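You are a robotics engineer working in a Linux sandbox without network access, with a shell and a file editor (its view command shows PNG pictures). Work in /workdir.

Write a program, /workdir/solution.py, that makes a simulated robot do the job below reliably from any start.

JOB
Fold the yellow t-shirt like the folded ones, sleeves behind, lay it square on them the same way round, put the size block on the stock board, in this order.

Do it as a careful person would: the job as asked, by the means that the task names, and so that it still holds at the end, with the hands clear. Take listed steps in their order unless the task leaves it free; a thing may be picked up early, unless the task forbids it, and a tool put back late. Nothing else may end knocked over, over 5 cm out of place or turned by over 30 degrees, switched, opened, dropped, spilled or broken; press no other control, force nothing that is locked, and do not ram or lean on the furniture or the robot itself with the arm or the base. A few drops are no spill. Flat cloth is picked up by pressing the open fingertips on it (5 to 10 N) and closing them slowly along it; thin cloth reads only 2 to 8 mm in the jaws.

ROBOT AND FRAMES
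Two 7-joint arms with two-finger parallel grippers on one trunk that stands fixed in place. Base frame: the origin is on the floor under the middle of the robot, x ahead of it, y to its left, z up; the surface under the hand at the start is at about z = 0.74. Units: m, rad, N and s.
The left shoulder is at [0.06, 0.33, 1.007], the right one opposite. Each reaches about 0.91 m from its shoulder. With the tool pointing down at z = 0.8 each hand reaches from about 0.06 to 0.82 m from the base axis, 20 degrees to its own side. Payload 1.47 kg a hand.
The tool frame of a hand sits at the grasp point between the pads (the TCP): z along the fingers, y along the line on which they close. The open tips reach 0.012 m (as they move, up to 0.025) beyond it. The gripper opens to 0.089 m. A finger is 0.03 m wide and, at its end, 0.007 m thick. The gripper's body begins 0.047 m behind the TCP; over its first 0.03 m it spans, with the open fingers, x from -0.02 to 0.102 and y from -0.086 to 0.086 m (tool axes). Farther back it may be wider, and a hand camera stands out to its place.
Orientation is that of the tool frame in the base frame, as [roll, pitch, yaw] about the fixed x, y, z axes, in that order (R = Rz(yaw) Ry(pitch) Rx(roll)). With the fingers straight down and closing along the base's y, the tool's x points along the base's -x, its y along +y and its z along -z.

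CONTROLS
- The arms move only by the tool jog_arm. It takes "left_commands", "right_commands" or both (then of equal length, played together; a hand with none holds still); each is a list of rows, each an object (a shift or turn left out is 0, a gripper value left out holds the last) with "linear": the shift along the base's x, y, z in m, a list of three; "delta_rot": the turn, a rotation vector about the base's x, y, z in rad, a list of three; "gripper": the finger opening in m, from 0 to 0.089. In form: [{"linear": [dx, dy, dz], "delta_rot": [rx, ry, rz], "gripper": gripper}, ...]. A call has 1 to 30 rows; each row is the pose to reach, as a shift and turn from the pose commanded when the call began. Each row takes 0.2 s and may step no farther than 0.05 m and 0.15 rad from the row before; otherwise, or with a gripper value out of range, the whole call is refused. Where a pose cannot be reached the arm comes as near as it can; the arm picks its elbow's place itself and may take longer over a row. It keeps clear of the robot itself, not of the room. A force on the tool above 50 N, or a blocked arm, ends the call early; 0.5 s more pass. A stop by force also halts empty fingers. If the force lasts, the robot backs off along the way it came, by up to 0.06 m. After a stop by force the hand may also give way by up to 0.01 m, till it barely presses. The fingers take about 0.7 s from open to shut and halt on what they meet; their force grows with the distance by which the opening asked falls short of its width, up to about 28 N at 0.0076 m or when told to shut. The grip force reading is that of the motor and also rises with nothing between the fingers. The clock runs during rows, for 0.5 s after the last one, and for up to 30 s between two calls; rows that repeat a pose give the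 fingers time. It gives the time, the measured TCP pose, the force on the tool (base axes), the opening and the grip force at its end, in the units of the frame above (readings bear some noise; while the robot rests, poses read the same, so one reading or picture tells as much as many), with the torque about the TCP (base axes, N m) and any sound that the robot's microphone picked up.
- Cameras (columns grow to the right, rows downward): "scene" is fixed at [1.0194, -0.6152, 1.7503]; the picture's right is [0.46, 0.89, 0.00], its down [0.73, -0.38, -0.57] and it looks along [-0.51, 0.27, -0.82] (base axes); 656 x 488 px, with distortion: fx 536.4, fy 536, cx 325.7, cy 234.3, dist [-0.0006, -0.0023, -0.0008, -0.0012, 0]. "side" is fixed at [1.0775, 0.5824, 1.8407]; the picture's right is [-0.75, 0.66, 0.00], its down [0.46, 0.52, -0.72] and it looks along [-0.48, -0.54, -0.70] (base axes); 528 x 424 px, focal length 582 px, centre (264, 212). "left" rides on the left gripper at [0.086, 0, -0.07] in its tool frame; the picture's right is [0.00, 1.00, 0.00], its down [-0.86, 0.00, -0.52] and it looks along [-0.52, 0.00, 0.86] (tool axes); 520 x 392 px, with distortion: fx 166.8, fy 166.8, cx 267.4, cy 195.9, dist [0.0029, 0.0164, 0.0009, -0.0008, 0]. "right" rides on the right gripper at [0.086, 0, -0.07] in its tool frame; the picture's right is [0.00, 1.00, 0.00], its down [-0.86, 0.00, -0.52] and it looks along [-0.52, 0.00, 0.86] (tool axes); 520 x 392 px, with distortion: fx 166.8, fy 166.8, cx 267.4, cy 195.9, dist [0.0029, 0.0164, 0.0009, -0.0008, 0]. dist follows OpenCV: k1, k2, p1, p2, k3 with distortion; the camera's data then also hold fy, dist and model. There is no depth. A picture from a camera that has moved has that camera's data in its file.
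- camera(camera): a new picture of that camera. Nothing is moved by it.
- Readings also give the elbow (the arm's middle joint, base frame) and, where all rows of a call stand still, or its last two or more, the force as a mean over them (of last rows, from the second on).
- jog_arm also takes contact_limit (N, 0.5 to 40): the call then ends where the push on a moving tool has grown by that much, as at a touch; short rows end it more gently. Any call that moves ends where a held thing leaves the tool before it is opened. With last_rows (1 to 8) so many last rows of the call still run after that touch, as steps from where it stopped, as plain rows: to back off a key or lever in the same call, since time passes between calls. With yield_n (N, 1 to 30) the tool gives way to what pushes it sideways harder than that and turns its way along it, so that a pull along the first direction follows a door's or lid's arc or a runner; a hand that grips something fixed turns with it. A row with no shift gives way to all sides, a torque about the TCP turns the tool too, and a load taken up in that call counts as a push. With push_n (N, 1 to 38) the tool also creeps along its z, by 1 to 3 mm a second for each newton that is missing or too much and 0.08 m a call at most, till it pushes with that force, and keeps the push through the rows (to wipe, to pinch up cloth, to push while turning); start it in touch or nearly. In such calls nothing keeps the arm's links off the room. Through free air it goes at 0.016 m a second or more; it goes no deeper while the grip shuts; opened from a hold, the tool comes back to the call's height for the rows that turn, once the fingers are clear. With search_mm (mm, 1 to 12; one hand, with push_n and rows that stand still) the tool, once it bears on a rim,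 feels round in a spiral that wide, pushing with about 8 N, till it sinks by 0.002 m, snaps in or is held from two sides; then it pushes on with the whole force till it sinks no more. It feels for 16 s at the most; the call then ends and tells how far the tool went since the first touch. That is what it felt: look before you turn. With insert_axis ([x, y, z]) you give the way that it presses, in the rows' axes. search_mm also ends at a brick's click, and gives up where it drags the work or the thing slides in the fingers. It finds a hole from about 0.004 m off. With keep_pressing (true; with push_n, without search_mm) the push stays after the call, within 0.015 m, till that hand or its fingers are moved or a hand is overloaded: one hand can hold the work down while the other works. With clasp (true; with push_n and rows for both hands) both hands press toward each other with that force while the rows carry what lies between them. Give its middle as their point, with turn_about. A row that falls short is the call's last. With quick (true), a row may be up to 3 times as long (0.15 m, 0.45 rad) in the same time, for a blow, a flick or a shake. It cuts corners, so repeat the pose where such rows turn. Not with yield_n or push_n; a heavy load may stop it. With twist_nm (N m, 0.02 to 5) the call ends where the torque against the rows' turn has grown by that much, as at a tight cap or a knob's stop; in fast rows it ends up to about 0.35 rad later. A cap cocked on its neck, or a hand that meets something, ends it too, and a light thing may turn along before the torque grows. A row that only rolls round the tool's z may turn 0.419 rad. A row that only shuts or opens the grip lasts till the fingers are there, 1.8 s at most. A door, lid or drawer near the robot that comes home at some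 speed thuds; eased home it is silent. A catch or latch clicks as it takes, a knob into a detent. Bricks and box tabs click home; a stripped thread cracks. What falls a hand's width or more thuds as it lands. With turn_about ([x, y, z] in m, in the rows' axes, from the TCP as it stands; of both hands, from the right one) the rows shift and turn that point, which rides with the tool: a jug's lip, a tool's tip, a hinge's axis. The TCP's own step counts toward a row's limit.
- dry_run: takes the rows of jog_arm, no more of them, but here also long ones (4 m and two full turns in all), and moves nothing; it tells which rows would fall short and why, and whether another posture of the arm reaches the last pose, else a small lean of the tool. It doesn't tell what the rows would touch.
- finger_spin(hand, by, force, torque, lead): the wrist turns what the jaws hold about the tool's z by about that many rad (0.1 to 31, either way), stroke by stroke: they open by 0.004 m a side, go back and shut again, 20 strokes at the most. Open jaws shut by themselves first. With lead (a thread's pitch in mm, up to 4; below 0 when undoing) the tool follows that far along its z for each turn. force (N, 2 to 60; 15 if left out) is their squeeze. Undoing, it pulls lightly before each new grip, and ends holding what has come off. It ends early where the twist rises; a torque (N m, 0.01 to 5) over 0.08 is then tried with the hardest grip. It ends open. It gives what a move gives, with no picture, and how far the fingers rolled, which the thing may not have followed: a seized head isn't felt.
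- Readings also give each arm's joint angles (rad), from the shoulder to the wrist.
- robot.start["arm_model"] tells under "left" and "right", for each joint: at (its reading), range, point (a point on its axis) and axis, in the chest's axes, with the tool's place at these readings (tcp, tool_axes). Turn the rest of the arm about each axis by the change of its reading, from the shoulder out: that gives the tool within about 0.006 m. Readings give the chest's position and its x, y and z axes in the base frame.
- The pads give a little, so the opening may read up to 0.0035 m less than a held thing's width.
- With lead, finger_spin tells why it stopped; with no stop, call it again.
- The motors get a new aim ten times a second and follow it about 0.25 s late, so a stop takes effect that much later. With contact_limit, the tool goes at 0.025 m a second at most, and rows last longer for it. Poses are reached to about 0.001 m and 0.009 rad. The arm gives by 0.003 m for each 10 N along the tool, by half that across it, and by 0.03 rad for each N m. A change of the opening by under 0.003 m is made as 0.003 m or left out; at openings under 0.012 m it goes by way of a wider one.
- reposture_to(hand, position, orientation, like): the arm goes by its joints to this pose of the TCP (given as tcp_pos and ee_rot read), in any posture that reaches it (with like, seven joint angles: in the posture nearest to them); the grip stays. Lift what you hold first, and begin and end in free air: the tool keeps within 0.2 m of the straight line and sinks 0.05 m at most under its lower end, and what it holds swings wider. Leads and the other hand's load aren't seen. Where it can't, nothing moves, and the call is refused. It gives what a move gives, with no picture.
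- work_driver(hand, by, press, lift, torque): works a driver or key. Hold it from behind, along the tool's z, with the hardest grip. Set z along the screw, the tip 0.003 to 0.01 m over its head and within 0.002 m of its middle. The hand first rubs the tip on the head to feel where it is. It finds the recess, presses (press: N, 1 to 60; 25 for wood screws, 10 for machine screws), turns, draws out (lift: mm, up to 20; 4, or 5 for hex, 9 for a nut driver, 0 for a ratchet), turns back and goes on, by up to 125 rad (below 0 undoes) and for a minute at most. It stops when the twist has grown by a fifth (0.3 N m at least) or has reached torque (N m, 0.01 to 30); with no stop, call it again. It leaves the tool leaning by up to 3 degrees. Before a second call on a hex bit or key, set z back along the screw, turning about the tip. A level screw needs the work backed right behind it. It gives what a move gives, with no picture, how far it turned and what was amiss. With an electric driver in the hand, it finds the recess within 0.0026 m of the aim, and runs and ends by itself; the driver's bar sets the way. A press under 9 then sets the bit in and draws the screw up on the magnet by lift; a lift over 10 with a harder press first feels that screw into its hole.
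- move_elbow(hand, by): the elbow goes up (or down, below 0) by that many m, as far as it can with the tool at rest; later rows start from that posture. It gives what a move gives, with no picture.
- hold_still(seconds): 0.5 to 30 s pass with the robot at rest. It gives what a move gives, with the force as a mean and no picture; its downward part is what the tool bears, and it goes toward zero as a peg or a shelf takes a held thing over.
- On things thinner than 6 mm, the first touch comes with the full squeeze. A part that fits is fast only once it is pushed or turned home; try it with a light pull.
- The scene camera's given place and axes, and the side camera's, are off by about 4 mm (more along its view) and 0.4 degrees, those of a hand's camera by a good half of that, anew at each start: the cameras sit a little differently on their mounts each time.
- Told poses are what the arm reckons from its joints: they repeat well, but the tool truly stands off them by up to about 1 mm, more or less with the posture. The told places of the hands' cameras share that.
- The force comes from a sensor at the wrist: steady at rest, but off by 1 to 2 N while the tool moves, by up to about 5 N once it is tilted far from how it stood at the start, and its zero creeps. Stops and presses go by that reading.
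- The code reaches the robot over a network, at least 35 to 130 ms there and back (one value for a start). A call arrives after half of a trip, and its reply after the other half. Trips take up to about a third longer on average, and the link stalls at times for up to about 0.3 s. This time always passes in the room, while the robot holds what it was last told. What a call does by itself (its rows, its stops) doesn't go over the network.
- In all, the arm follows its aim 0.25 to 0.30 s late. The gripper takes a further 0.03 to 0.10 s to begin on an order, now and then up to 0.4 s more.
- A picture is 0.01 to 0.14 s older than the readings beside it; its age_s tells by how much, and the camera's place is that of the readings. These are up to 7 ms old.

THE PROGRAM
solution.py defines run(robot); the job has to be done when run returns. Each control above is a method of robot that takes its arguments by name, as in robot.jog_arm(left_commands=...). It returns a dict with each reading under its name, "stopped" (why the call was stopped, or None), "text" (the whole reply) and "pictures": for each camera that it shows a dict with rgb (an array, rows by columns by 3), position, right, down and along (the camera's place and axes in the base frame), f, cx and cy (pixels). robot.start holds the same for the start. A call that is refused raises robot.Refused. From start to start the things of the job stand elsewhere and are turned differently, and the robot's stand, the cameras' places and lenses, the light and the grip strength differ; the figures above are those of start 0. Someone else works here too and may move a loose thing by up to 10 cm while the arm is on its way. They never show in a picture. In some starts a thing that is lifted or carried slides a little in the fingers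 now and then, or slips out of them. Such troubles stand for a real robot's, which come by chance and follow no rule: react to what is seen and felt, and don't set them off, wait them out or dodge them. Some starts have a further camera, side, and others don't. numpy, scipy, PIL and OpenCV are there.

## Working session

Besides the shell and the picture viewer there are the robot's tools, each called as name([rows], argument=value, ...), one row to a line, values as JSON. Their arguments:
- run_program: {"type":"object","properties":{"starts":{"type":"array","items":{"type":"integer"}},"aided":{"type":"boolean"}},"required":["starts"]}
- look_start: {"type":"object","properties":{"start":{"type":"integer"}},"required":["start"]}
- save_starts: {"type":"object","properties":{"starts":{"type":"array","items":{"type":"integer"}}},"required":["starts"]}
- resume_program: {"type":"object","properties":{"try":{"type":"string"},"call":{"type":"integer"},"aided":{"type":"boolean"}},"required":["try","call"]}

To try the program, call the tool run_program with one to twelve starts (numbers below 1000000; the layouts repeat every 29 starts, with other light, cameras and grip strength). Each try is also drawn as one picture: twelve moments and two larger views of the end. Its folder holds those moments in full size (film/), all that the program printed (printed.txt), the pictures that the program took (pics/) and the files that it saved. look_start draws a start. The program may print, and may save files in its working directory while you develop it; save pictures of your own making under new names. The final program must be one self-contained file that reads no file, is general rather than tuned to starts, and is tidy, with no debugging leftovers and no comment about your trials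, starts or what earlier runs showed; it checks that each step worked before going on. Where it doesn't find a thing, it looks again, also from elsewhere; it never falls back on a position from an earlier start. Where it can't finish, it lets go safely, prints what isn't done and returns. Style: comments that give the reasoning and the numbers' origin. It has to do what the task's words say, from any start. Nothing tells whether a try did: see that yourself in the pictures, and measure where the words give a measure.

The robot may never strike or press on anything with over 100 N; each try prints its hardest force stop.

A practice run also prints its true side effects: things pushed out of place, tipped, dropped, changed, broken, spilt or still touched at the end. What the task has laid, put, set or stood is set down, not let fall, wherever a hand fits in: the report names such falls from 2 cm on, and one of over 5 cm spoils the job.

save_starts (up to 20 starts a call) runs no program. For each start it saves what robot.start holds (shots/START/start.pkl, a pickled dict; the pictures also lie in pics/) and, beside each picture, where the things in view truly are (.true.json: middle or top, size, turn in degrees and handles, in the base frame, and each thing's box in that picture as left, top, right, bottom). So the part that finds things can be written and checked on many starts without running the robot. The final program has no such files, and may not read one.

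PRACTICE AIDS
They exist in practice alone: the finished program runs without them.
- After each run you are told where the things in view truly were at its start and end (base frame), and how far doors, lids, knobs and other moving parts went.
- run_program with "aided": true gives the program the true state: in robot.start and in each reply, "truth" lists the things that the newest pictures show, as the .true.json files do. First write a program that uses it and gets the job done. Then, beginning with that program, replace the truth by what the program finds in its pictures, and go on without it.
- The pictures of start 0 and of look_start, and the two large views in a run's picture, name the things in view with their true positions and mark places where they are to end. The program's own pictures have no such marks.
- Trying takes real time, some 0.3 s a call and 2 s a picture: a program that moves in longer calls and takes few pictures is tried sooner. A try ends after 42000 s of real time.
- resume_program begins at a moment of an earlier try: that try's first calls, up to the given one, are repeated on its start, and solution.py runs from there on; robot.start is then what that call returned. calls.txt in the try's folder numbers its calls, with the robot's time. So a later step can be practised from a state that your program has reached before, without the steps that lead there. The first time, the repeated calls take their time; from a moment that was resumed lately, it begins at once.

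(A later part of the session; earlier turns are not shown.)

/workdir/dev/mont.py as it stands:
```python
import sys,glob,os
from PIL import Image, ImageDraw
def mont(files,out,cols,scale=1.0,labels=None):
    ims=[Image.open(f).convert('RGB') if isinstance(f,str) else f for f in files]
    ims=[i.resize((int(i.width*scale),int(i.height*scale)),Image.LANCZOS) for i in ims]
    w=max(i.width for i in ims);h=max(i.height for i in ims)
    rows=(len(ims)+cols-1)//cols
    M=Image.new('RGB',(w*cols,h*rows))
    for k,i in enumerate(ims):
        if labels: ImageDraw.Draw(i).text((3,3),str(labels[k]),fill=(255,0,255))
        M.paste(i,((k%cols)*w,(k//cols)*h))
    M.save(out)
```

View /workdir/dev/m0.png

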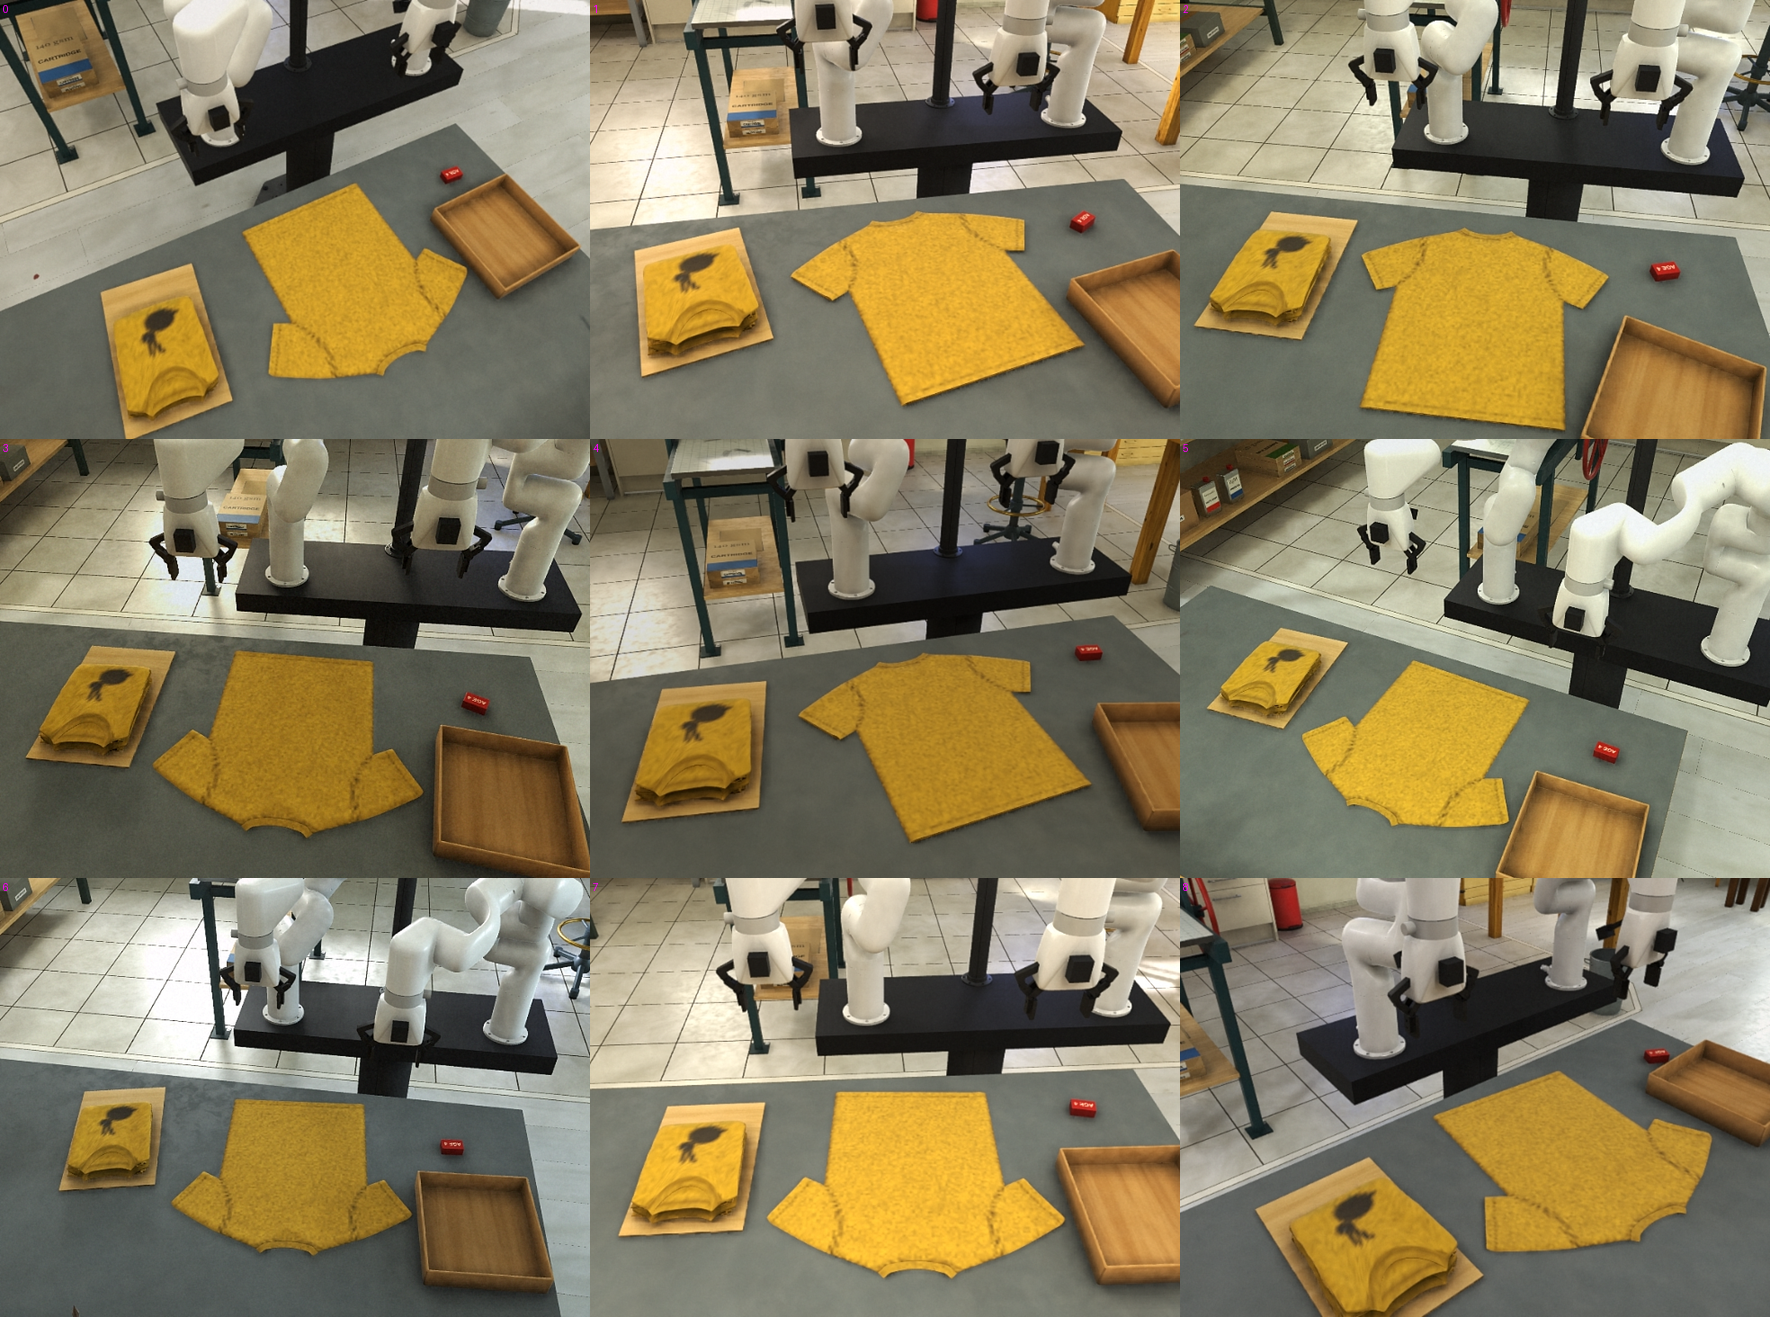

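View /workdir/dev/m1.png

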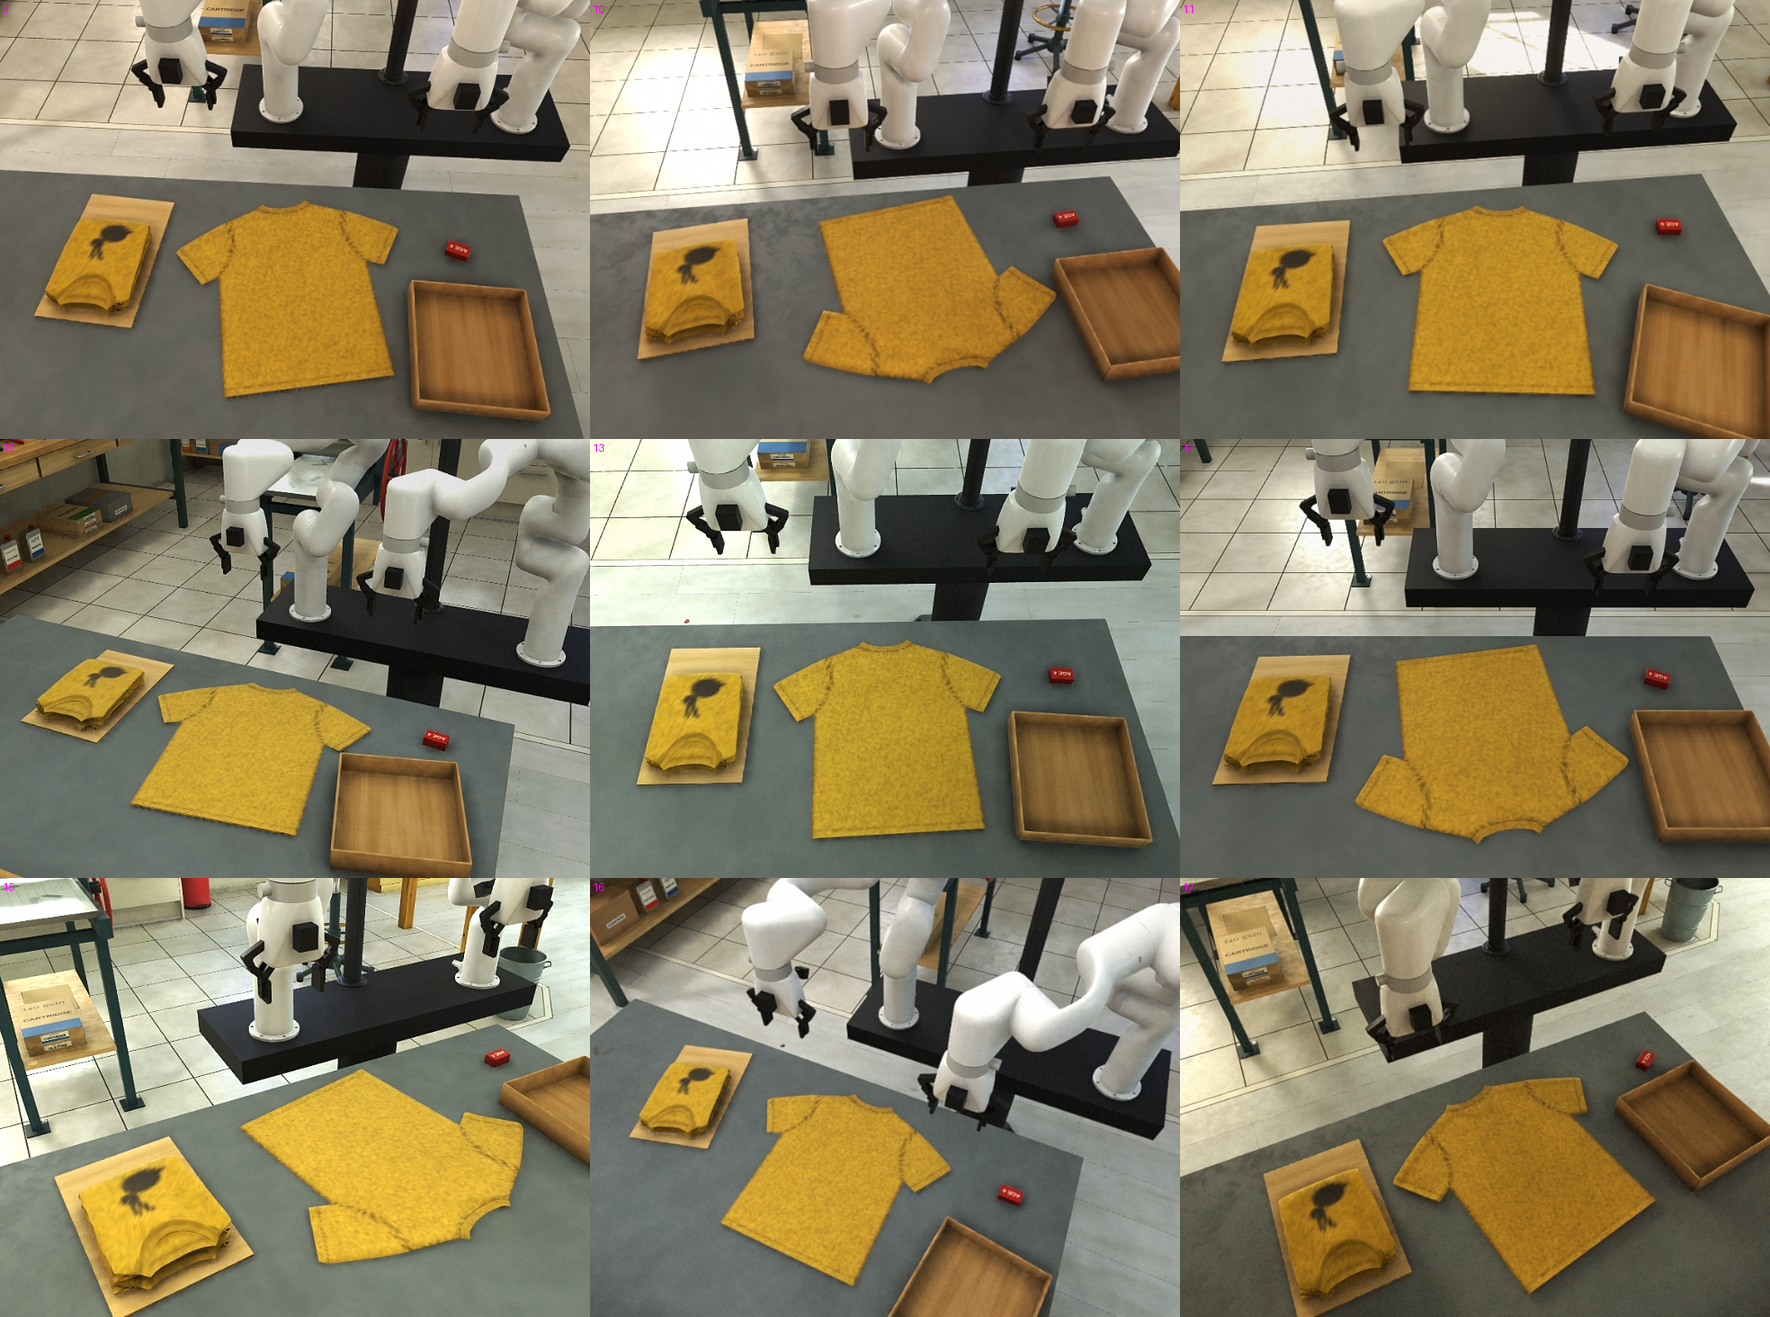

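```bash
cd /workdir; cat > dev/geo.py <<'E'
import numpy as np, cv2, pickle, json
def project(cam,P):
    P=np.asarray(P,float); d=P-np.asarray(cam['position'])
    x=d@np.asarray(cam['right']); y=d@np.asarray(cam['down']); z=d@np.asarray(cam['along'])
    x=x/z;y=y/z
    k1,k2,p1,p2,k3=cam.get('dist',[0]*5)
    r2=x*x+y*y; g=1+k1*r2+k2*r2*r2+k3*r2**3
    xd=x*g+2*p1*x*y+p2*(r2+2*x*x); yd=y*g+p1*(r2+2*y*y)+2*p2*x*y
    return np.stack([cam['cx']+cam['f']*xd,cam['cy']+cam.get('fy',cam['f'])*yd],-1)
def ortho(cam,z,x0,x1,y0,y1,res=0.001):
    # rows: x decreasing (far at the top), cols: y decreasing (left at the left)
    xs=np.arange(x1,x0,-res); ys=np.arange(y1,y0,-res)
    X,Y=np.meshgrid(xs,ys,indexing='ij')
    uv=project(cam,np.stack([X,Y,np.full_like(X,z)],-1)).astype(np.float32)
    return cv2.remap(cam['rgb'],uv[...,0],uv[...,1],cv2.INTER_CUBIC)
def load(i): return pickle.load(open(f'/workdir/shots/{i}/start.pkl','rb'))
def truth(i):
    out=[]
    import glob
    for f in sorted(glob.glob(f'/workdir/shots/{i}/pics/*.true.json')):
        for t in json.load(open(f))['things']:
            t.pop('box',None)
            if t not in out: out.append(t)
    return out
def loadpic(f):
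    from PIL import Image
    c=json.load(open(f[:-4]+'.json')); c['rgb']=np.array(Image.open(f).convert('RGB')); return c
E
python3 -c "
import sys; sys.path.insert(0,'dev')
from mont import mont
from geo import *
from PIL import Image
for i in range(29):
    d=load(i); T=truth(i)
    s=[t for t in T if t['name']=='yellow t-shirt'][0]
    c=np.array(s['centre']);n=np.array(s['neck'])
    a=np.degrees(np.arctan2(*(n-c)[1::-1]))
    b=[t for t in T if t['name']=='stock board'][0]
    k=[t for t in T if t['name']=='size block'][0]
    p=[t for t in T if t['name'].startswith('folded')]
    bn=[t for t in T if t['name'].startswith('plyw')]
    print(i,list(d['pictures']) if 'side' not in d['pictures'] else '', 'shirt',c[:2],round(a),'board',b.get('top'),b['yaw'],'blk',k['centre'][:2],k['yaw'],len(p),'bin',[(q['centre'][:2],q['yaw']) for q in bn], 'cam',np.round(d['pictures']['scene']['position'],2),d['pictures']['scene']['f'],d['pictures']['scene']['rgb'].shape, d['pictures']['left']['f'])
ims=[]
for i in (0,8,15,4):
    d=load(i); b=[t for t in truth(i) if t['name']=='stock board'][0]['top']
    ims.append(Image.fromarray(ortho(d['pictures']['scene'],0.785,b[0]-.2,b[0]+.2,b[1]-.15,b[1]+.15,0.0007)))
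mont(ims,'dev/m2.png',4)
"; python3 -c "
import sys; sys.path.insert(0,'dev')
from geo import *
print(set(t['name'] for i in range(29) for t in truth(i)))"
```

```text
0  shirt [ 0.632 -0.255] 0 board [0.577, -0.686, 0.745] -97.0 blk [0.497, 0.145] -95.0 1 bin [] cam [ 1.02 -0.62  1.75] 536.4 (488, 656, 3) 166.8
1  shirt [ 0.669 -0.206] -169 board [0.626, -0.653, 0.745] -78.0 blk [0.554, 0.147] -57.0 0 bin [] cam [ 1.41 -0.44  1.46] 606.2 (488, 656, 3) 166.8
2  shirt [ 0.669 -0.155] -178 board [0.63, -0.565, 0.745] -90.0 blk [0.533, 0.214] -72.0 2 bin [] cam [ 1.31 -0.07  1.53] 576.6 (488, 656, 3) 166.8
3  shirt [ 0.632 -0.255] -1 board [0.58, -0.665, 0.745] -90.0 blk [0.517, 0.131] -114.0 2 bin [([0.752, 0.141], -97.0)] cam [ 1.27 -0.18  1.57] 558.5 (488, 656, 3) 166.8
4  shirt [ 0.619 -0.256] -173 board [0.578, -0.7, 0.745] -96.0 blk [0.49, 0.128] -97.0 0 bin [] cam [ 1.35 -0.55  1.45] 607.8 (488, 656, 3) 166.8
5  shirt [ 0.682 -0.255] -2 board [0.629, -0.693, 0.745] -84.0 blk [0.545, 0.134] -92.0 2 bin [([0.805, 0.14], -87.0)] cam [1.48 0.23 1.8 ] 679.6 (488, 656, 3) 166.8
6  shirt [ 0.682 -0.204] 5 board [0.63, -0.645, 0.745] -77.0 blk [0.561, 0.154] -84.0 0 bin [([0.796, 0.195], -86.0)] cam [ 1.59 -0.06  1.8 ] 679.6 (488, 656, 3) 166.8
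7  shirt [ 0.632 -0.255] -4 board [0.58, -0.665, 0.745] -90.0 blk [0.482, 0.118] -103.0 2 bin [([0.755, 0.131], -91.0)] cam [ 1.3  -0.34  1.52] 599.0 (488, 656, 3) 166.8
8  shirt [ 0.632 -0.256] -6 board [0.58, -0.665, 0.745] -90.0 blk [0.521, 0.153] -118.0 2 bin [([0.711, 0.14], -87.0)] cam [ 1.14 -0.89  1.4 ] 609.4 (488, 656, 3) 166.8
9  shirt [ 0.619 -0.256] -169 board [0.58, -0.681, 0.745] -94.0 blk [0.525, 0.109] -110.0 2 bin [([0.756, 0.102], -92.0)] cam [ 1.15 -0.23  1.71] 551.9 (488, 656, 3) 166.8
10  shirt [ 0.582 -0.354] 10 board [0.526, -0.807, 0.745] -84.0 blk [0.441, 0.012] -83.0 2 bin [([0.708, 0.049], -88.0)] cam [ 1.25 -0.5   1.6 ] 581.7 (488, 656, 3) 166.8
11  shirt [ 0.619 -0.254] 173 board [0.578, -0.681, 0.745] -91.0 blk [0.513, 0.14] -96.0 2 bin [] cam [ 1.22 -0.36  1.64] 575.7 (488, 656, 3) 166.8
12  shirt [ 0.669 -0.256] -173 board [0.63, -0.665, 0.745] -90.0 blk [0.526, 0.132] -96.0 0 bin [([0.773, 0.104], -76.0)] cam [1.6  0.22 1.63] 679.6 (488, 656, 3) 166.8
13  shirt [ 0.619 -0.255] -178 board [0.58, -0.665, 0.745] -90.0 blk [0.512, 0.136] -95.0 2 bin [([0.753, 0.104], -95.0)] cam [ 1.1  -0.28  1.74] 559.2 (488, 656, 3) 166.8
14  shirt [ 0.632 -0.254] 10 board [0.578, -0.662, 0.745] -88.0 blk [0.489, 0.122] -112.0 2 bin [([0.73, 0.155], -90.0)] cam [ 1.25 -0.28  1.6 ] 580.1 (488, 656, 3) 166.8
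15  shirt [ 0.582 -0.354] 12 board [0.526, -0.784, 0.745] -85.0 blk [0.433, 0.05] -86.0 2 bin [([0.68, 0.055], -90.0)] cam [ 1.22 -0.88  1.42] 645.0 (488, 656, 3) 166.8
16  shirt [ 0.619 -0.255] -179 board [0.578, -0.71, 0.745] -75.0 blk [0.522, 0.151] -89.0 2 bin [([0.786, 0.137], -98.0)] cam [1.08 0.09 1.73] 515.2 (488, 656, 3) 166.8
17  shirt [ 0.619 -0.306] -171 board [0.58, -0.715, 0.745] -90.0 blk [0.503, 0.111] -61.0 2 bin [] cam [ 1.1  -0.65  1.67] 559.4 (488, 656, 3) 166.8
18  shirt [ 0.632 -0.255] -2 board [0.58, -0.697, 0.745] -92.0 blk [0.479, 0.115] -87.0 0 bin [] cam [ 1.36 -0.21  1.99] 679.6 (488, 656, 3) 166.8
19  shirt [ 0.619 -0.255] 177 board [0.58, -0.665, 0.745] -90.0 blk [0.49, 0.164] -60.0 2 bin [] cam [ 1.22 -0.01  1.6 ] 530.7 (488, 656, 3) 166.8
20  shirt [ 0.619 -0.305] -178 board [0.581, -0.732, 0.745] -99.0 blk [0.479, 0.069] -111.0 2 bin [([0.767, 0.075], -98.0)] cam [ 1.02 -1.06  1.45] 589.7 (488, 656, 3) 166.8
21  shirt [ 0.669 -0.206] -170 board [0.63, -0.615, 0.745] -90.0 blk [0.565, 0.21] -82.0 2 bin [([0.731, 0.154], -89.0)] cam [ 1.02 -0.75  1.64] 550.6 (488, 656, 3) 166.8
22  shirt [ 0.632 -0.255] -2 board [0.578, -0.663, 0.745] -94.0 blk [0.513, 0.104] -91.0 2 bin [([0.74, 0.133], -86.0)] cam [ 1.32 -0.31  1.52] 602.7 (488, 656, 3) 166.8
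23  shirt [ 0.619 -0.254] 168 board [0.576, -0.681, 0.745] -90.0 blk [0.487, 0.132] -63.0 2 bin [([0.789, 0.107], -82.0)] cam [ 1.21 -0.72  1.5 ] 604.1 (488, 656, 3) 166.8
24  shirt [ 0.632 -0.256] -8 board [0.576, -0.7, 0.745] -87.0 blk [0.503, 0.124] -81.0 2 bin [([0.803, 0.124], -91.0)] cam [1.28 0.15 1.43] 540.8 (488, 656, 3) 166.8
25  shirt [ 0.669 -0.156] -173 board [0.63, -0.565, 0.745] -90.0 blk [0.528, 0.252] -64.0 0 bin [] cam [1.1  0.12 1.7 ] 523.6 (488, 656, 3) 166.8
26  shirt [ 0.619 -0.355] -175 board [0.58, -0.765, 0.745] -90.0 blk [0.509, 0.042] -86.0 0 bin [] cam [ 1.13 -0.24  1.72] 524.9 (488, 656, 3) 166.8
27  shirt [ 0.669 -0.255] 179 board [0.626, -0.668, 0.745] -87.0 blk [0.544, 0.118] -62.0 0 bin [] cam [1.1  0.33 1.5 ] 557.8 (488, 656, 3) 166.8
28  shirt [ 0.619 -0.256] -172 board [0.578, -0.704, 0.745] -79.0 blk [0.479, 0.158] -99.0 2 bin [] cam [ 1.15 -0.2   1.75] 533.1 (488, 656, 3) 166.8
{'yellow t-shirt', 'stock board', 'size block', 'folded yellow t-shirt', 'plywood shirt bin'}
```

View /workdir/dev/m2.png

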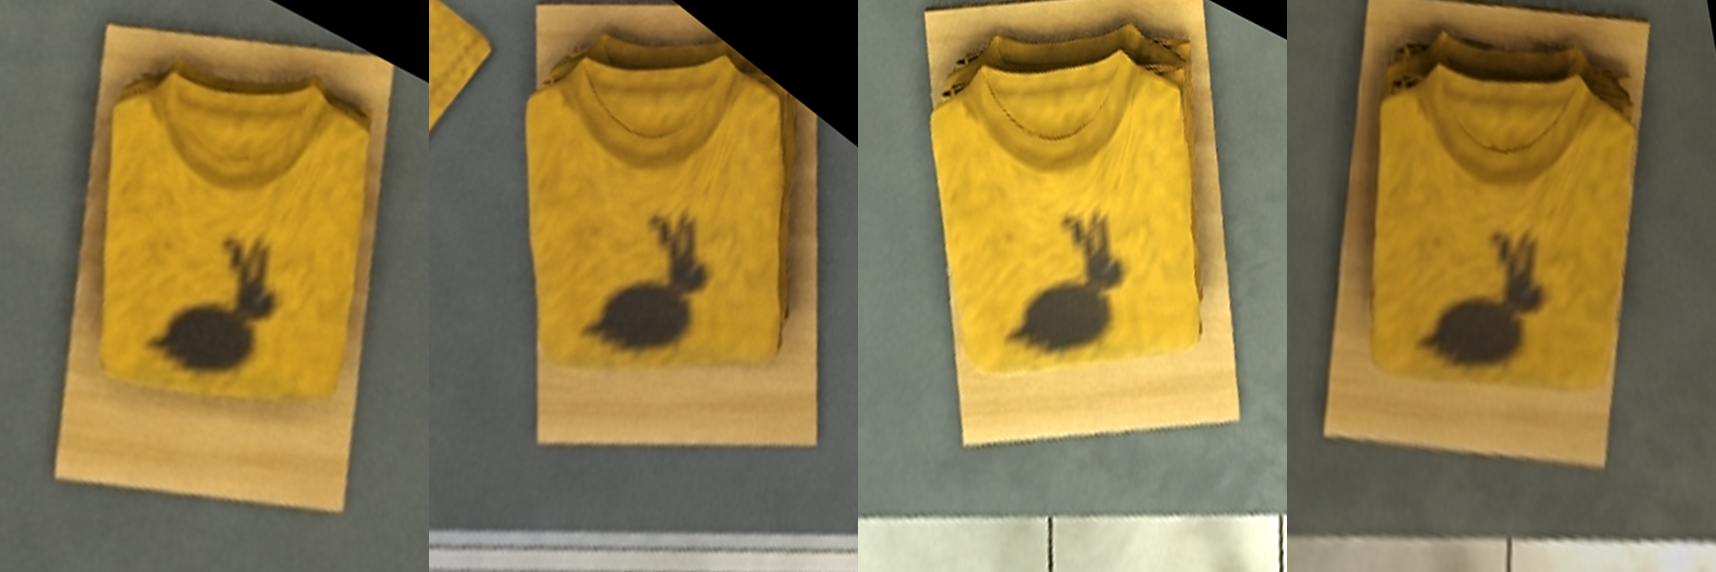

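```bash
cd /workdir; python3 -c "
import sys; sys.path.insert(0,'dev')
from mont import mont
from geo import *
from PIL import Image
ims=[]
for i in (13,3):
    d=load(i)
    im=ortho(d['pictures']['scene'],0.743,0.25,1.05,-0.9,0.35,0.001).copy()
    for x in np.arange(0.3,1.05,0.1):
        r=int(round((1.05-x)/0.001)); cv2.line(im,(0,r),(1250,r),(0,255,255),1); cv2.putText(im,'%.1f'%x,(2,r-2),0,0.5,(0,255,255),1)
    for y in np.arange(-0.9,0.35,0.1):
        c=int(round((0.35-y)/0.001)); cv2.line(im,(c,0),(c,800),(0,255,255),1); cv2.putText(im,'%.1f'%y,(c+2,14),0,0.5,(0,255,255),1)
    ims.append(Image.fromarray(im))
mont(ims,'dev/m2.png',1)
"
```

```text
(no output)
```

View /workdir/dev/m2.png

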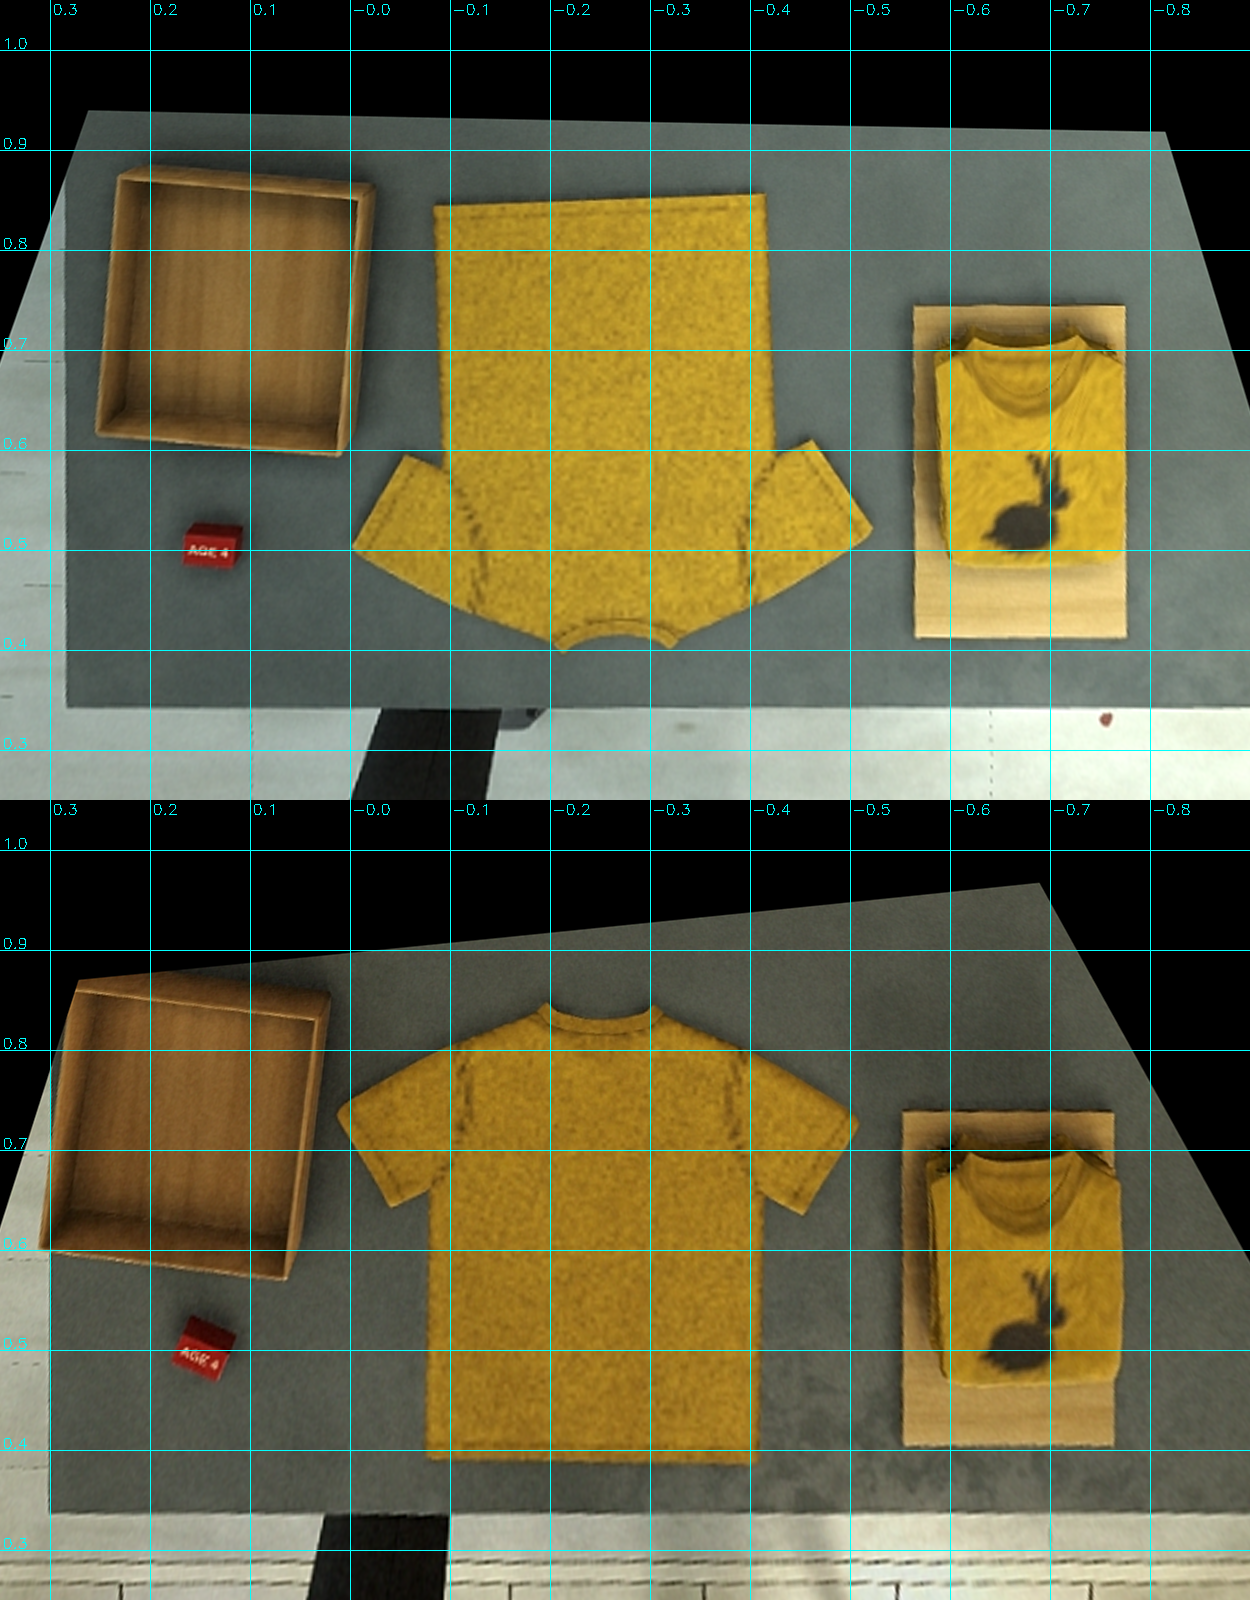

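```bash
cd /workdir; cat > dev/kin.py <<'E'
import numpy as np
from scipy.spatial.transform import Rotation as Rot
def rod(a,t):
    K=np.array([[0,-a[2],a[1]],[a[2],0,-a[0]],[-a[1],a[0],0]]); return np.eye(3)+np.sin(t)*K+(1-np.cos(t))*K@K
class Arm:
    def __init__(s,start,h):
        m=start['arm_model'][h]; s.q0=np.array(m['at']); s.rng=np.array(m['range'])
        s.c=np.array(start['chest position'])
        s.pt=np.array(m['point'])+s.c; s.ax=np.array(m['axis']); s.ax/=np.linalg.norm(s.ax,axis=1)[:,None]
        s.tcp=np.array(m['tcp'])+s.c; s.R0=np.array(m['tool_axes']).T
    def fk(s,q,jac=False):
        R=np.eye(3);t=np.zeros(3);P=[];A=[]
        for i in range(7):
            P.append(R@s.pt[i]+t);A.append(R@s.ax[i])
            Ri=rod(s.ax[i],q[i]-s.q0[i]); t=t+R@(s.pt[i]-Ri@s.pt[i]); R=R@Ri
        p=R@s.tcp+t; Rt=R@s.R0
        if not jac: return p,Rt,np.array(P)
        P=np.array(P);A=np.array(A)
        return p,Rt,np.vstack([np.cross(A,p-P).T,A.T])
    def ik(s,p,R,q=None,it=200):
        q=s.q0.copy() if q is None else q.copy()
        for k in range(it):
            pp,RR,J=s.fk(q,True)
            e=np.r_[p-pp,0.3*Rot.from_matrix(R@RR.T).as_rotvec()]; J[3:]*=0.3
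            n=np.linalg.norm(e)
            if n<3e-4: break
            if n>0.05: e*=0.05/n
            q=np.clip(q+J.T@np.linalg.solve(J@J.T+1e-4*np.eye(6),e),s.rng[:,0],s.rng[:,1])
        return q,n
E
python3 -c "
import sys; sys.path.insert(0,'dev')
from geo import *; from kin import *
d=load(0)
for h in ('left','right'):
    a=Arm(d,h); p,R,P=a.fk(np.zeros(7)); print(h,np.round(p,3),np.round(R,2)); print(np.round(P,4))
D=np.diag([-1.,1,-1])
for h in ('left','right'):
  a=Arm(d,h); S=a.pt[0]
  for tilt in (0,15,25,35,45,60):
    row=[]
    for y in (0.1,0,-0.1,-0.2,-0.3,-0.4,-0.5,-0.6,-0.7,-0.8):
        best=0;q=None
        for x in np.arange(0.3,1.0,0.01):
            v=np.array([x,y])-S[:2]; v/=np.linalg.norm(v)
            R=rod(np.array([v[1],-v[0],0]),np.radians(tilt))@D
            q,n=a.ik(np.array([x,y,0.76]),R,q,60)
            if n<1e-3: best=x
            elif best: break
        row.append(round(float(best),2))
    print(h,tilt,row)
"
```

```text
left [-0.041  0.33   1.889] [[-1.  0.  0.]
 [-0. -1.  0.]
 [ 0.  0.  1.]]
[[ 0.0599  0.3299  1.0072]
 [ 0.0599  0.3299  1.0072]
 [ 0.0599  0.3299  1.3002]
 [ 0.1124  0.3299  1.3002]
 [ 0.0349  0.3299  1.6427]
 [ 0.0349  0.3299  1.6427]
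 [-0.0411  0.3299  1.7397]]
right [-0.041 -0.33   1.889] [[-1.  0.  0.]
 [-0. -1.  0.]
 [ 0.  0.  1.]]
[[ 0.0599 -0.3301  1.0072]
 [ 0.0599 -0.3301  1.0072]
 [ 0.0599 -0.3301  1.3002]
 [ 0.1124 -0.3301  1.3002]
 [ 0.035  -0.3301  1.6426]
 [ 0.035  -0.3301  1.6426]
 [-0.041  -0.3301  1.7396]]
left 0 [0.74, 0.7, 0.64, 0.55, 0.42, 0.0, 0.0, 0.0, 0.0, 0.0]
left 15 [0.81, 0.77, 0.71, 0.64, 0.53, 0.35, 0.0, 0.0, 0.0, 0.0]
left 25 [0.84, 0.81, 0.75, 0.68, 0.58, 0.43, 0.0, 0.0, 0.0, 0.0]
left 35 [0.87, 0.84, 0.79, 0.72, 0.62, 0.49, 0.0, 0.0, 0.0, 0.0]
left 45 [0.89, 0.86, 0.81, 0.74, 0.65, 0.52, 0.3, 0.0, 0.0, 0.0]
left 60 [0.9, 0.86, 0.82, 0.75, 0.66, 0.53, 0.33, 0.0, 0.0, 0.0]
right 0 [0.0, 0.55, 0.7, 0.76, 0.78, 0.38, 0.76, 0.73, 0.68, 0.61]
right 15 [0.0, 0.69, 0.78, 0.83, 0.84, 0.84, 0.82, 0.79, 0.75, 0.69]
right 25 [0.62, 0.76, 0.83, 0.86, 0.87, 0.87, 0.86, 0.83, 0.79, 0.73]
right 35 [0.71, 0.81, 0.86, 0.89, 0.9, 0.9, 0.89, 0.86, 0.82, 0.76]
right 45 [0.77, 0.84, 0.88, 0.91, 0.92, 0.92, 0.9, 0.88, 0.84, 0.78]
right 60 [0.81, 0.86, 0.89, 0.92, 0.93, 0.92, 0.91, 0.89, 0.85, 0.79]
```

```bash
cd /workdir; cat > dev/lib0.py <<'E'
import numpy as np, cv2, time
from scipy.spatial.transform import Rotation as Rot
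DOWN=np.diag([-1.,1,-1])
def rotv(v): return Rot.from_rotvec(v).as_matrix()
def Rz(a): return rotv([0,0,a])
def tool(yaw=0.,tilt=0.,az=0.):
    """yaw: turn about z from the start pose; fingers lean by tilt toward azimuth az (degrees)"""
    yaw,tilt,az=np.radians([yaw,tilt,az])
    return rotv(tilt*np.array([np.sin(az),-np.cos(az),0]))@Rz(yaw)@DOWN
class Bot:
    def __init__(s,robot):
        s.r=robot; s.last=robot.start; s.cmd={}; s.g={}
        for h in ('left','right'): s.sync(h); s.g[h]=None
    def pose(s,h): return np.array(s.last[h+'_tcp_pos']),Rot.from_euler('xyz',s.last[h+'_ee_rot']).as_matrix()
    def sync(s,h): s.cmd[h]=s.pose(h)
    def show(s,tag=''):
        L=s.last
        print(tag,'t=%.1f'%L['clock'],'stop',L.get('stopped'),*[f"| {h[0]} {np.round(L[h+'_tcp_pos'],4).tolist()} F{np.round(L[h+'_wrist_force'],1).tolist()} w{L[h+'_width']:.4f} g{L[h+'_grasp_force']}" for h in ('left','right')],flush=True)
    def rows(s,paths,**kw):
        """paths: {hand:[(p,R,g)...]} equal length"""
        n=len(next(iter(paths.values())))
        for i in range(0,n,30):
            a={}
            for h,P in paths.items():
                p0,R0=s.cmd[h]; rows=[]
                for p,R,g in P[i:i+30]:
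                    row={'linear':[float(v) for v in p-p0],'delta_rot':[float(v) for v in Rot.from_matrix(R@R0.T).as_rotvec()]}
                    if g is not None: row['gripper']=float(g)
                    rows.append(row)
                a[h+'_commands']=rows
            s.last=s.r.jog_arm(**a,**kw)
            for h,P in paths.items():
                p,R,g=P[i:i+30][-1]; s.cmd[h]=(np.array(p),R)
                if s.last['stopped'] or 'push_n' in kw or np.linalg.norm(s.pose(h)[0]-p)>0.006: s.sync(h)
            if s.last['stopped']: print('STOP',s.last['stopped']); break
        return s.last
    def go(s,way,step=0.04,rstep=0.12,**kw):
        """way: {hand:[(p,R,g),...]} waypoints, same count"""
        paths={h:[] for h in way}; cur={h:s.cmd[h] for h in way}
        for k in range(len(next(iter(way.values())))):
            n=1;seg={}
            for h in way:
                p,R,g=way[h][k]; p=cur[h][0] if p is None else np.array(p,float); R=cur[h][1] if R is None else R
                w=Rot.from_matrix(R@cur[h][1].T).as_rotvec(); seg[h]=(p,R,g,w)
                n=max(n,int(np.ceil(np.linalg.norm(p-cur[h][0])/step-1e-6)),int(np.ceil(np.linalg.norm(w)/rstep-1e-6)))
            for h,(p,R,g,w) in seg.items():
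                for j in range(1,n+1): paths[h].append((cur[h][0]+(p-cur[h][0])*j/n,rotv(w*j/n)@cur[h][1],g))
                cur[h]=(p,R)
        return s.rows(paths,**kw)
    def to(s,h,p=None,R=None,g=None,**kw): return s.go({h:[(p,R,g)]},**kw)
    def pic(s,*cams):
        out=[]
        for c in cams:
            r=s.r.camera(camera=c); out.append(r['pictures'][c])
            if 'truth' in r:
                for t in r['truth']:
                    if t['name']=='yellow t-shirt': print('   truth',{k:v for k,v in t.items() if k not in('name','box','corners')})
        return out
E
cat > dev/e1.py <<'E'
def run(robot):
    b=Bot(robot); t0=time.time()
    print(robot.start.get('truth'))
    # edge pinch at the right side, mid body
    y=-0.42
    b.go({'right':[([0.66,y,0.80],tool(0),0.05)],'left':[([0.45,-0.05,0.90],tool(0,0),None)]}); b.show('above'); print(b.last['text']); print(b.last.keys(), b.last['pictures'].keys())
    b.to('right',[0.66,y,0.77]); b.show('low')
    b.to('right',[0.66,y,0.745],contact_limit=4,step=0.005); b.show('touch'); print(b.last['text'])
    b.pic('right')
    p,R=b.cmd['right']
    b.rows({'right':[(p,R,0.05)]*3+[(p,R,g) for g in np.linspace(0.046,0,12)]+[(p,R,0)]*2},push_n=7); b.show('pinched'); print(b.last['text'])
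    b.pic('right')
    b.to('right',[0.66,y+0.03,0.81],step=0.015); b.show('lift'); b.pic('scene')
    b.go({'right':[([0.66,y+0.075,0.83],None,None),([0.66,y+0.12,0.81],None,None),([0.66,y+0.145,0.775],None,None)]},step=0.015); b.show('over'); b.pic('scene')
    b.to('right',None,None,0.04); b.to('right',[0.66,y+0.145,0.88]); b.show('free'); b.pic('scene','right')
    print('real',time.time()-t0)
E
cat dev/lib0.py dev/e1.py > solution.py
```

```text
(no output)
```

run_program(starts=[13], aided=true)

```text
start 13: the program ran to its end; ended at 22 s after 14 calls; force stops 0; side effects: none; picture: runs/003_start13/film.png
truly, at the start (base frame, m): yellow t-shirt middle [0.619, -0.255, 0.742], its own corners (two of the hem, then the upper outer ends) [[0.845, -0.081, 0.742], [0.857, -0.413, 0.742], [0.513, -0.512, 0.743], [0.495, -0.007, 0.742]], the middle of its top edge [0.417, -0.262, 0.742], 100% lying open; size block middle [0.512, 0.136, 0.751], turned -95.0 degrees; stock board top [0.58, -0.665, 0.745], turned -90.0 degrees; folded yellow t-shirt middle [0.616, -0.663, 0.776], turned -89.0 degrees; stock board middle [0.58, -0.665, 0.742], turned -90.0 degrees; folded yellow t-shirt middle [0.623, -0.668, 0.755], turned -91.0 degrees; plywood shirt bin middle [0.753, 0.104, 0.765], turned -95.0 degrees
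truly, at the end (base frame, m): yellow t-shirt middle [0.626, -0.249, 0.745], its own corners (two of the hem, then the upper outer ends) [[0.847, -0.103, 0.742], [0.797, -0.394, 0.742], [0.601, -0.423, 0.741], [0.507, -0.025, 0.742]], the middle of its top edge [0.424, -0.279, 0.742], 81% lying open; size block middle [0.512, 0.136, 0.751], turned -95.0 degrees; stock board top [0.58, -0.665, 0.745], turned -90.0 degrees; plywood shirt bin middle [0.753, 0.104, 0.765], turned -95.0 degrees; folded yellow t-shirt middle [0.616, -0.663, 0.776], turned -89.0 degrees; folded yellow t-shirt middle [0.623, -0.668, 0.755], turned -91.0 degrees; stock board middle [0.58, -0.665, 0.742], turned -90.0 degrees
 [0.6611, -0.419, 0.7682] F[0.6, 1.0, 5.8] w0.0041 g28.2
clock: 12.5
left_tcp_pos: [0.45, -0.0503, 0.9002]
left_ee_rot: [3.141, 0.0, 3.141]
left_wrist_force: [0.1, -0.2, -0.1]
left_mean force: [-0.04, -0.19, 0.02]
left_wrist_torque: [0.03, 0.01, 0.0]
left_width: 0.0888
left_grasp_force: 0.1
left_joint angles: [0.489, 0.326, 0.316, 1.838, -0.119, 0.995, -2.286]
left_elbow: [0.1771, 0.2491, 1.2691]
right_tcp_pos: [0.6611, -0.419, 0.7682]
right_ee_rot: [-3.14, 0.006, -3.14]
right_wrist_force: [0.6, 1.0, 5.8]
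right_mean force: [-0.29, 1.62, 6.96]
right_wrist_torque: [0.02, 0.0, -0.01]
right_width: 0.0041
right_grasp_force: 28.2
right_joint angles: [-0.141, 0.703, -0.005, 1.634, 0.003, 0.796, 2.99]
right_elbow: [0.2868, -0.3631, 1.196]
right joints allow a turn about the tool's z of: [0.524, -6.283]
chest position: [-0.0002, 0.0003, 1.0071]
chest axes: [[1.0, 0.0, 0.0001], [0.0, 1.0, -0.0001], [-0.0001, 0.0001, 1.0]]
   truth {'centre': [0.623, -0.274, 0.742], 'top_z': 0.753, 'own_corners': [[0.843, -0.102, 0.742], [0.855, -0.435, 0.742], [0.519, -0.525, 0.742], [0.507, -0.025, 0.742]], 'lies_open': 1.0, 'neck': [0.422, -0.278, 0.742]}
lift t=14.9 stop None | l [0.4501, -0.0504, 0.9002] F[-0.1, -0.2, 0.0] w0.0888 g0.0 | r [0.6594, -0.3906, 0.8048] F[-0.2, -0.1, 0.0] w0.0036 g28.2
   truth {'centre': [0.624, -0.27, 0.745], 'top_z': 0.789, 'own_corners': [[0.845, -0.104, 0.742], [0.843, -0.437, 0.744], [0.546, -0.508, 0.742], [0.507, -0.025, 0.742]], 'lies_open': 0.98, 'neck': [0.422, -0.278, 0.742]}
over t=17.9 stop None | l [0.45, -0.0504, 0.9002] F[0.0, 0.0, 0.1] w0.0888 g0.1 | r [0.6606, -0.276, 0.7733] F[-0.7, -1.0, 4.9] w0.0036 g28.3
   truth {'centre': [0.626, -0.248, 0.745], 'top_z': 0.767, 'own_corners': [[0.846, -0.103, 0.742], [0.795, -0.393, 0.742], [0.601, -0.422, 0.742], [0.507, -0.025, 0.742]], 'lies_open': 0.81, 'neck': [0.424, -0.279, 0.742]}
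free t=21.5 stop None | l [0.4502, -0.0504, 0.9002] F[-0.1, -0.3, 0.0] w0.0888 g0.0 | r [0.658, -0.276, 0.8747] F[-0.4, -0.3, 0.0] w0.0396 g0.1
   truth {'centre': [0.626, -0.249, 0.745], 'top_z': 0.767, 'own_corners': [[0.847, -0.103, 0.742], [0.797, -0.394, 0.742], [0.601, -0.423, 0.741], [0.507, -0.025, 0.742]], 'lies_open': 0.81, 'neck': [0.424, -0.279, 0.742]}
   truth {'centre': [0.626, -0.249, 0.745], 'top_z': 0.767, 'own_corners': [[0.847, -0.103, 0.742], [0.797, -0.394, 0.742], [0.601, -0.423, 0.741], [0.507, -0.025, 0.742]], 'lies_open': 0.81, 'neck': [0.424, -0.279, 0.742]}
real 443.4585130214691
```

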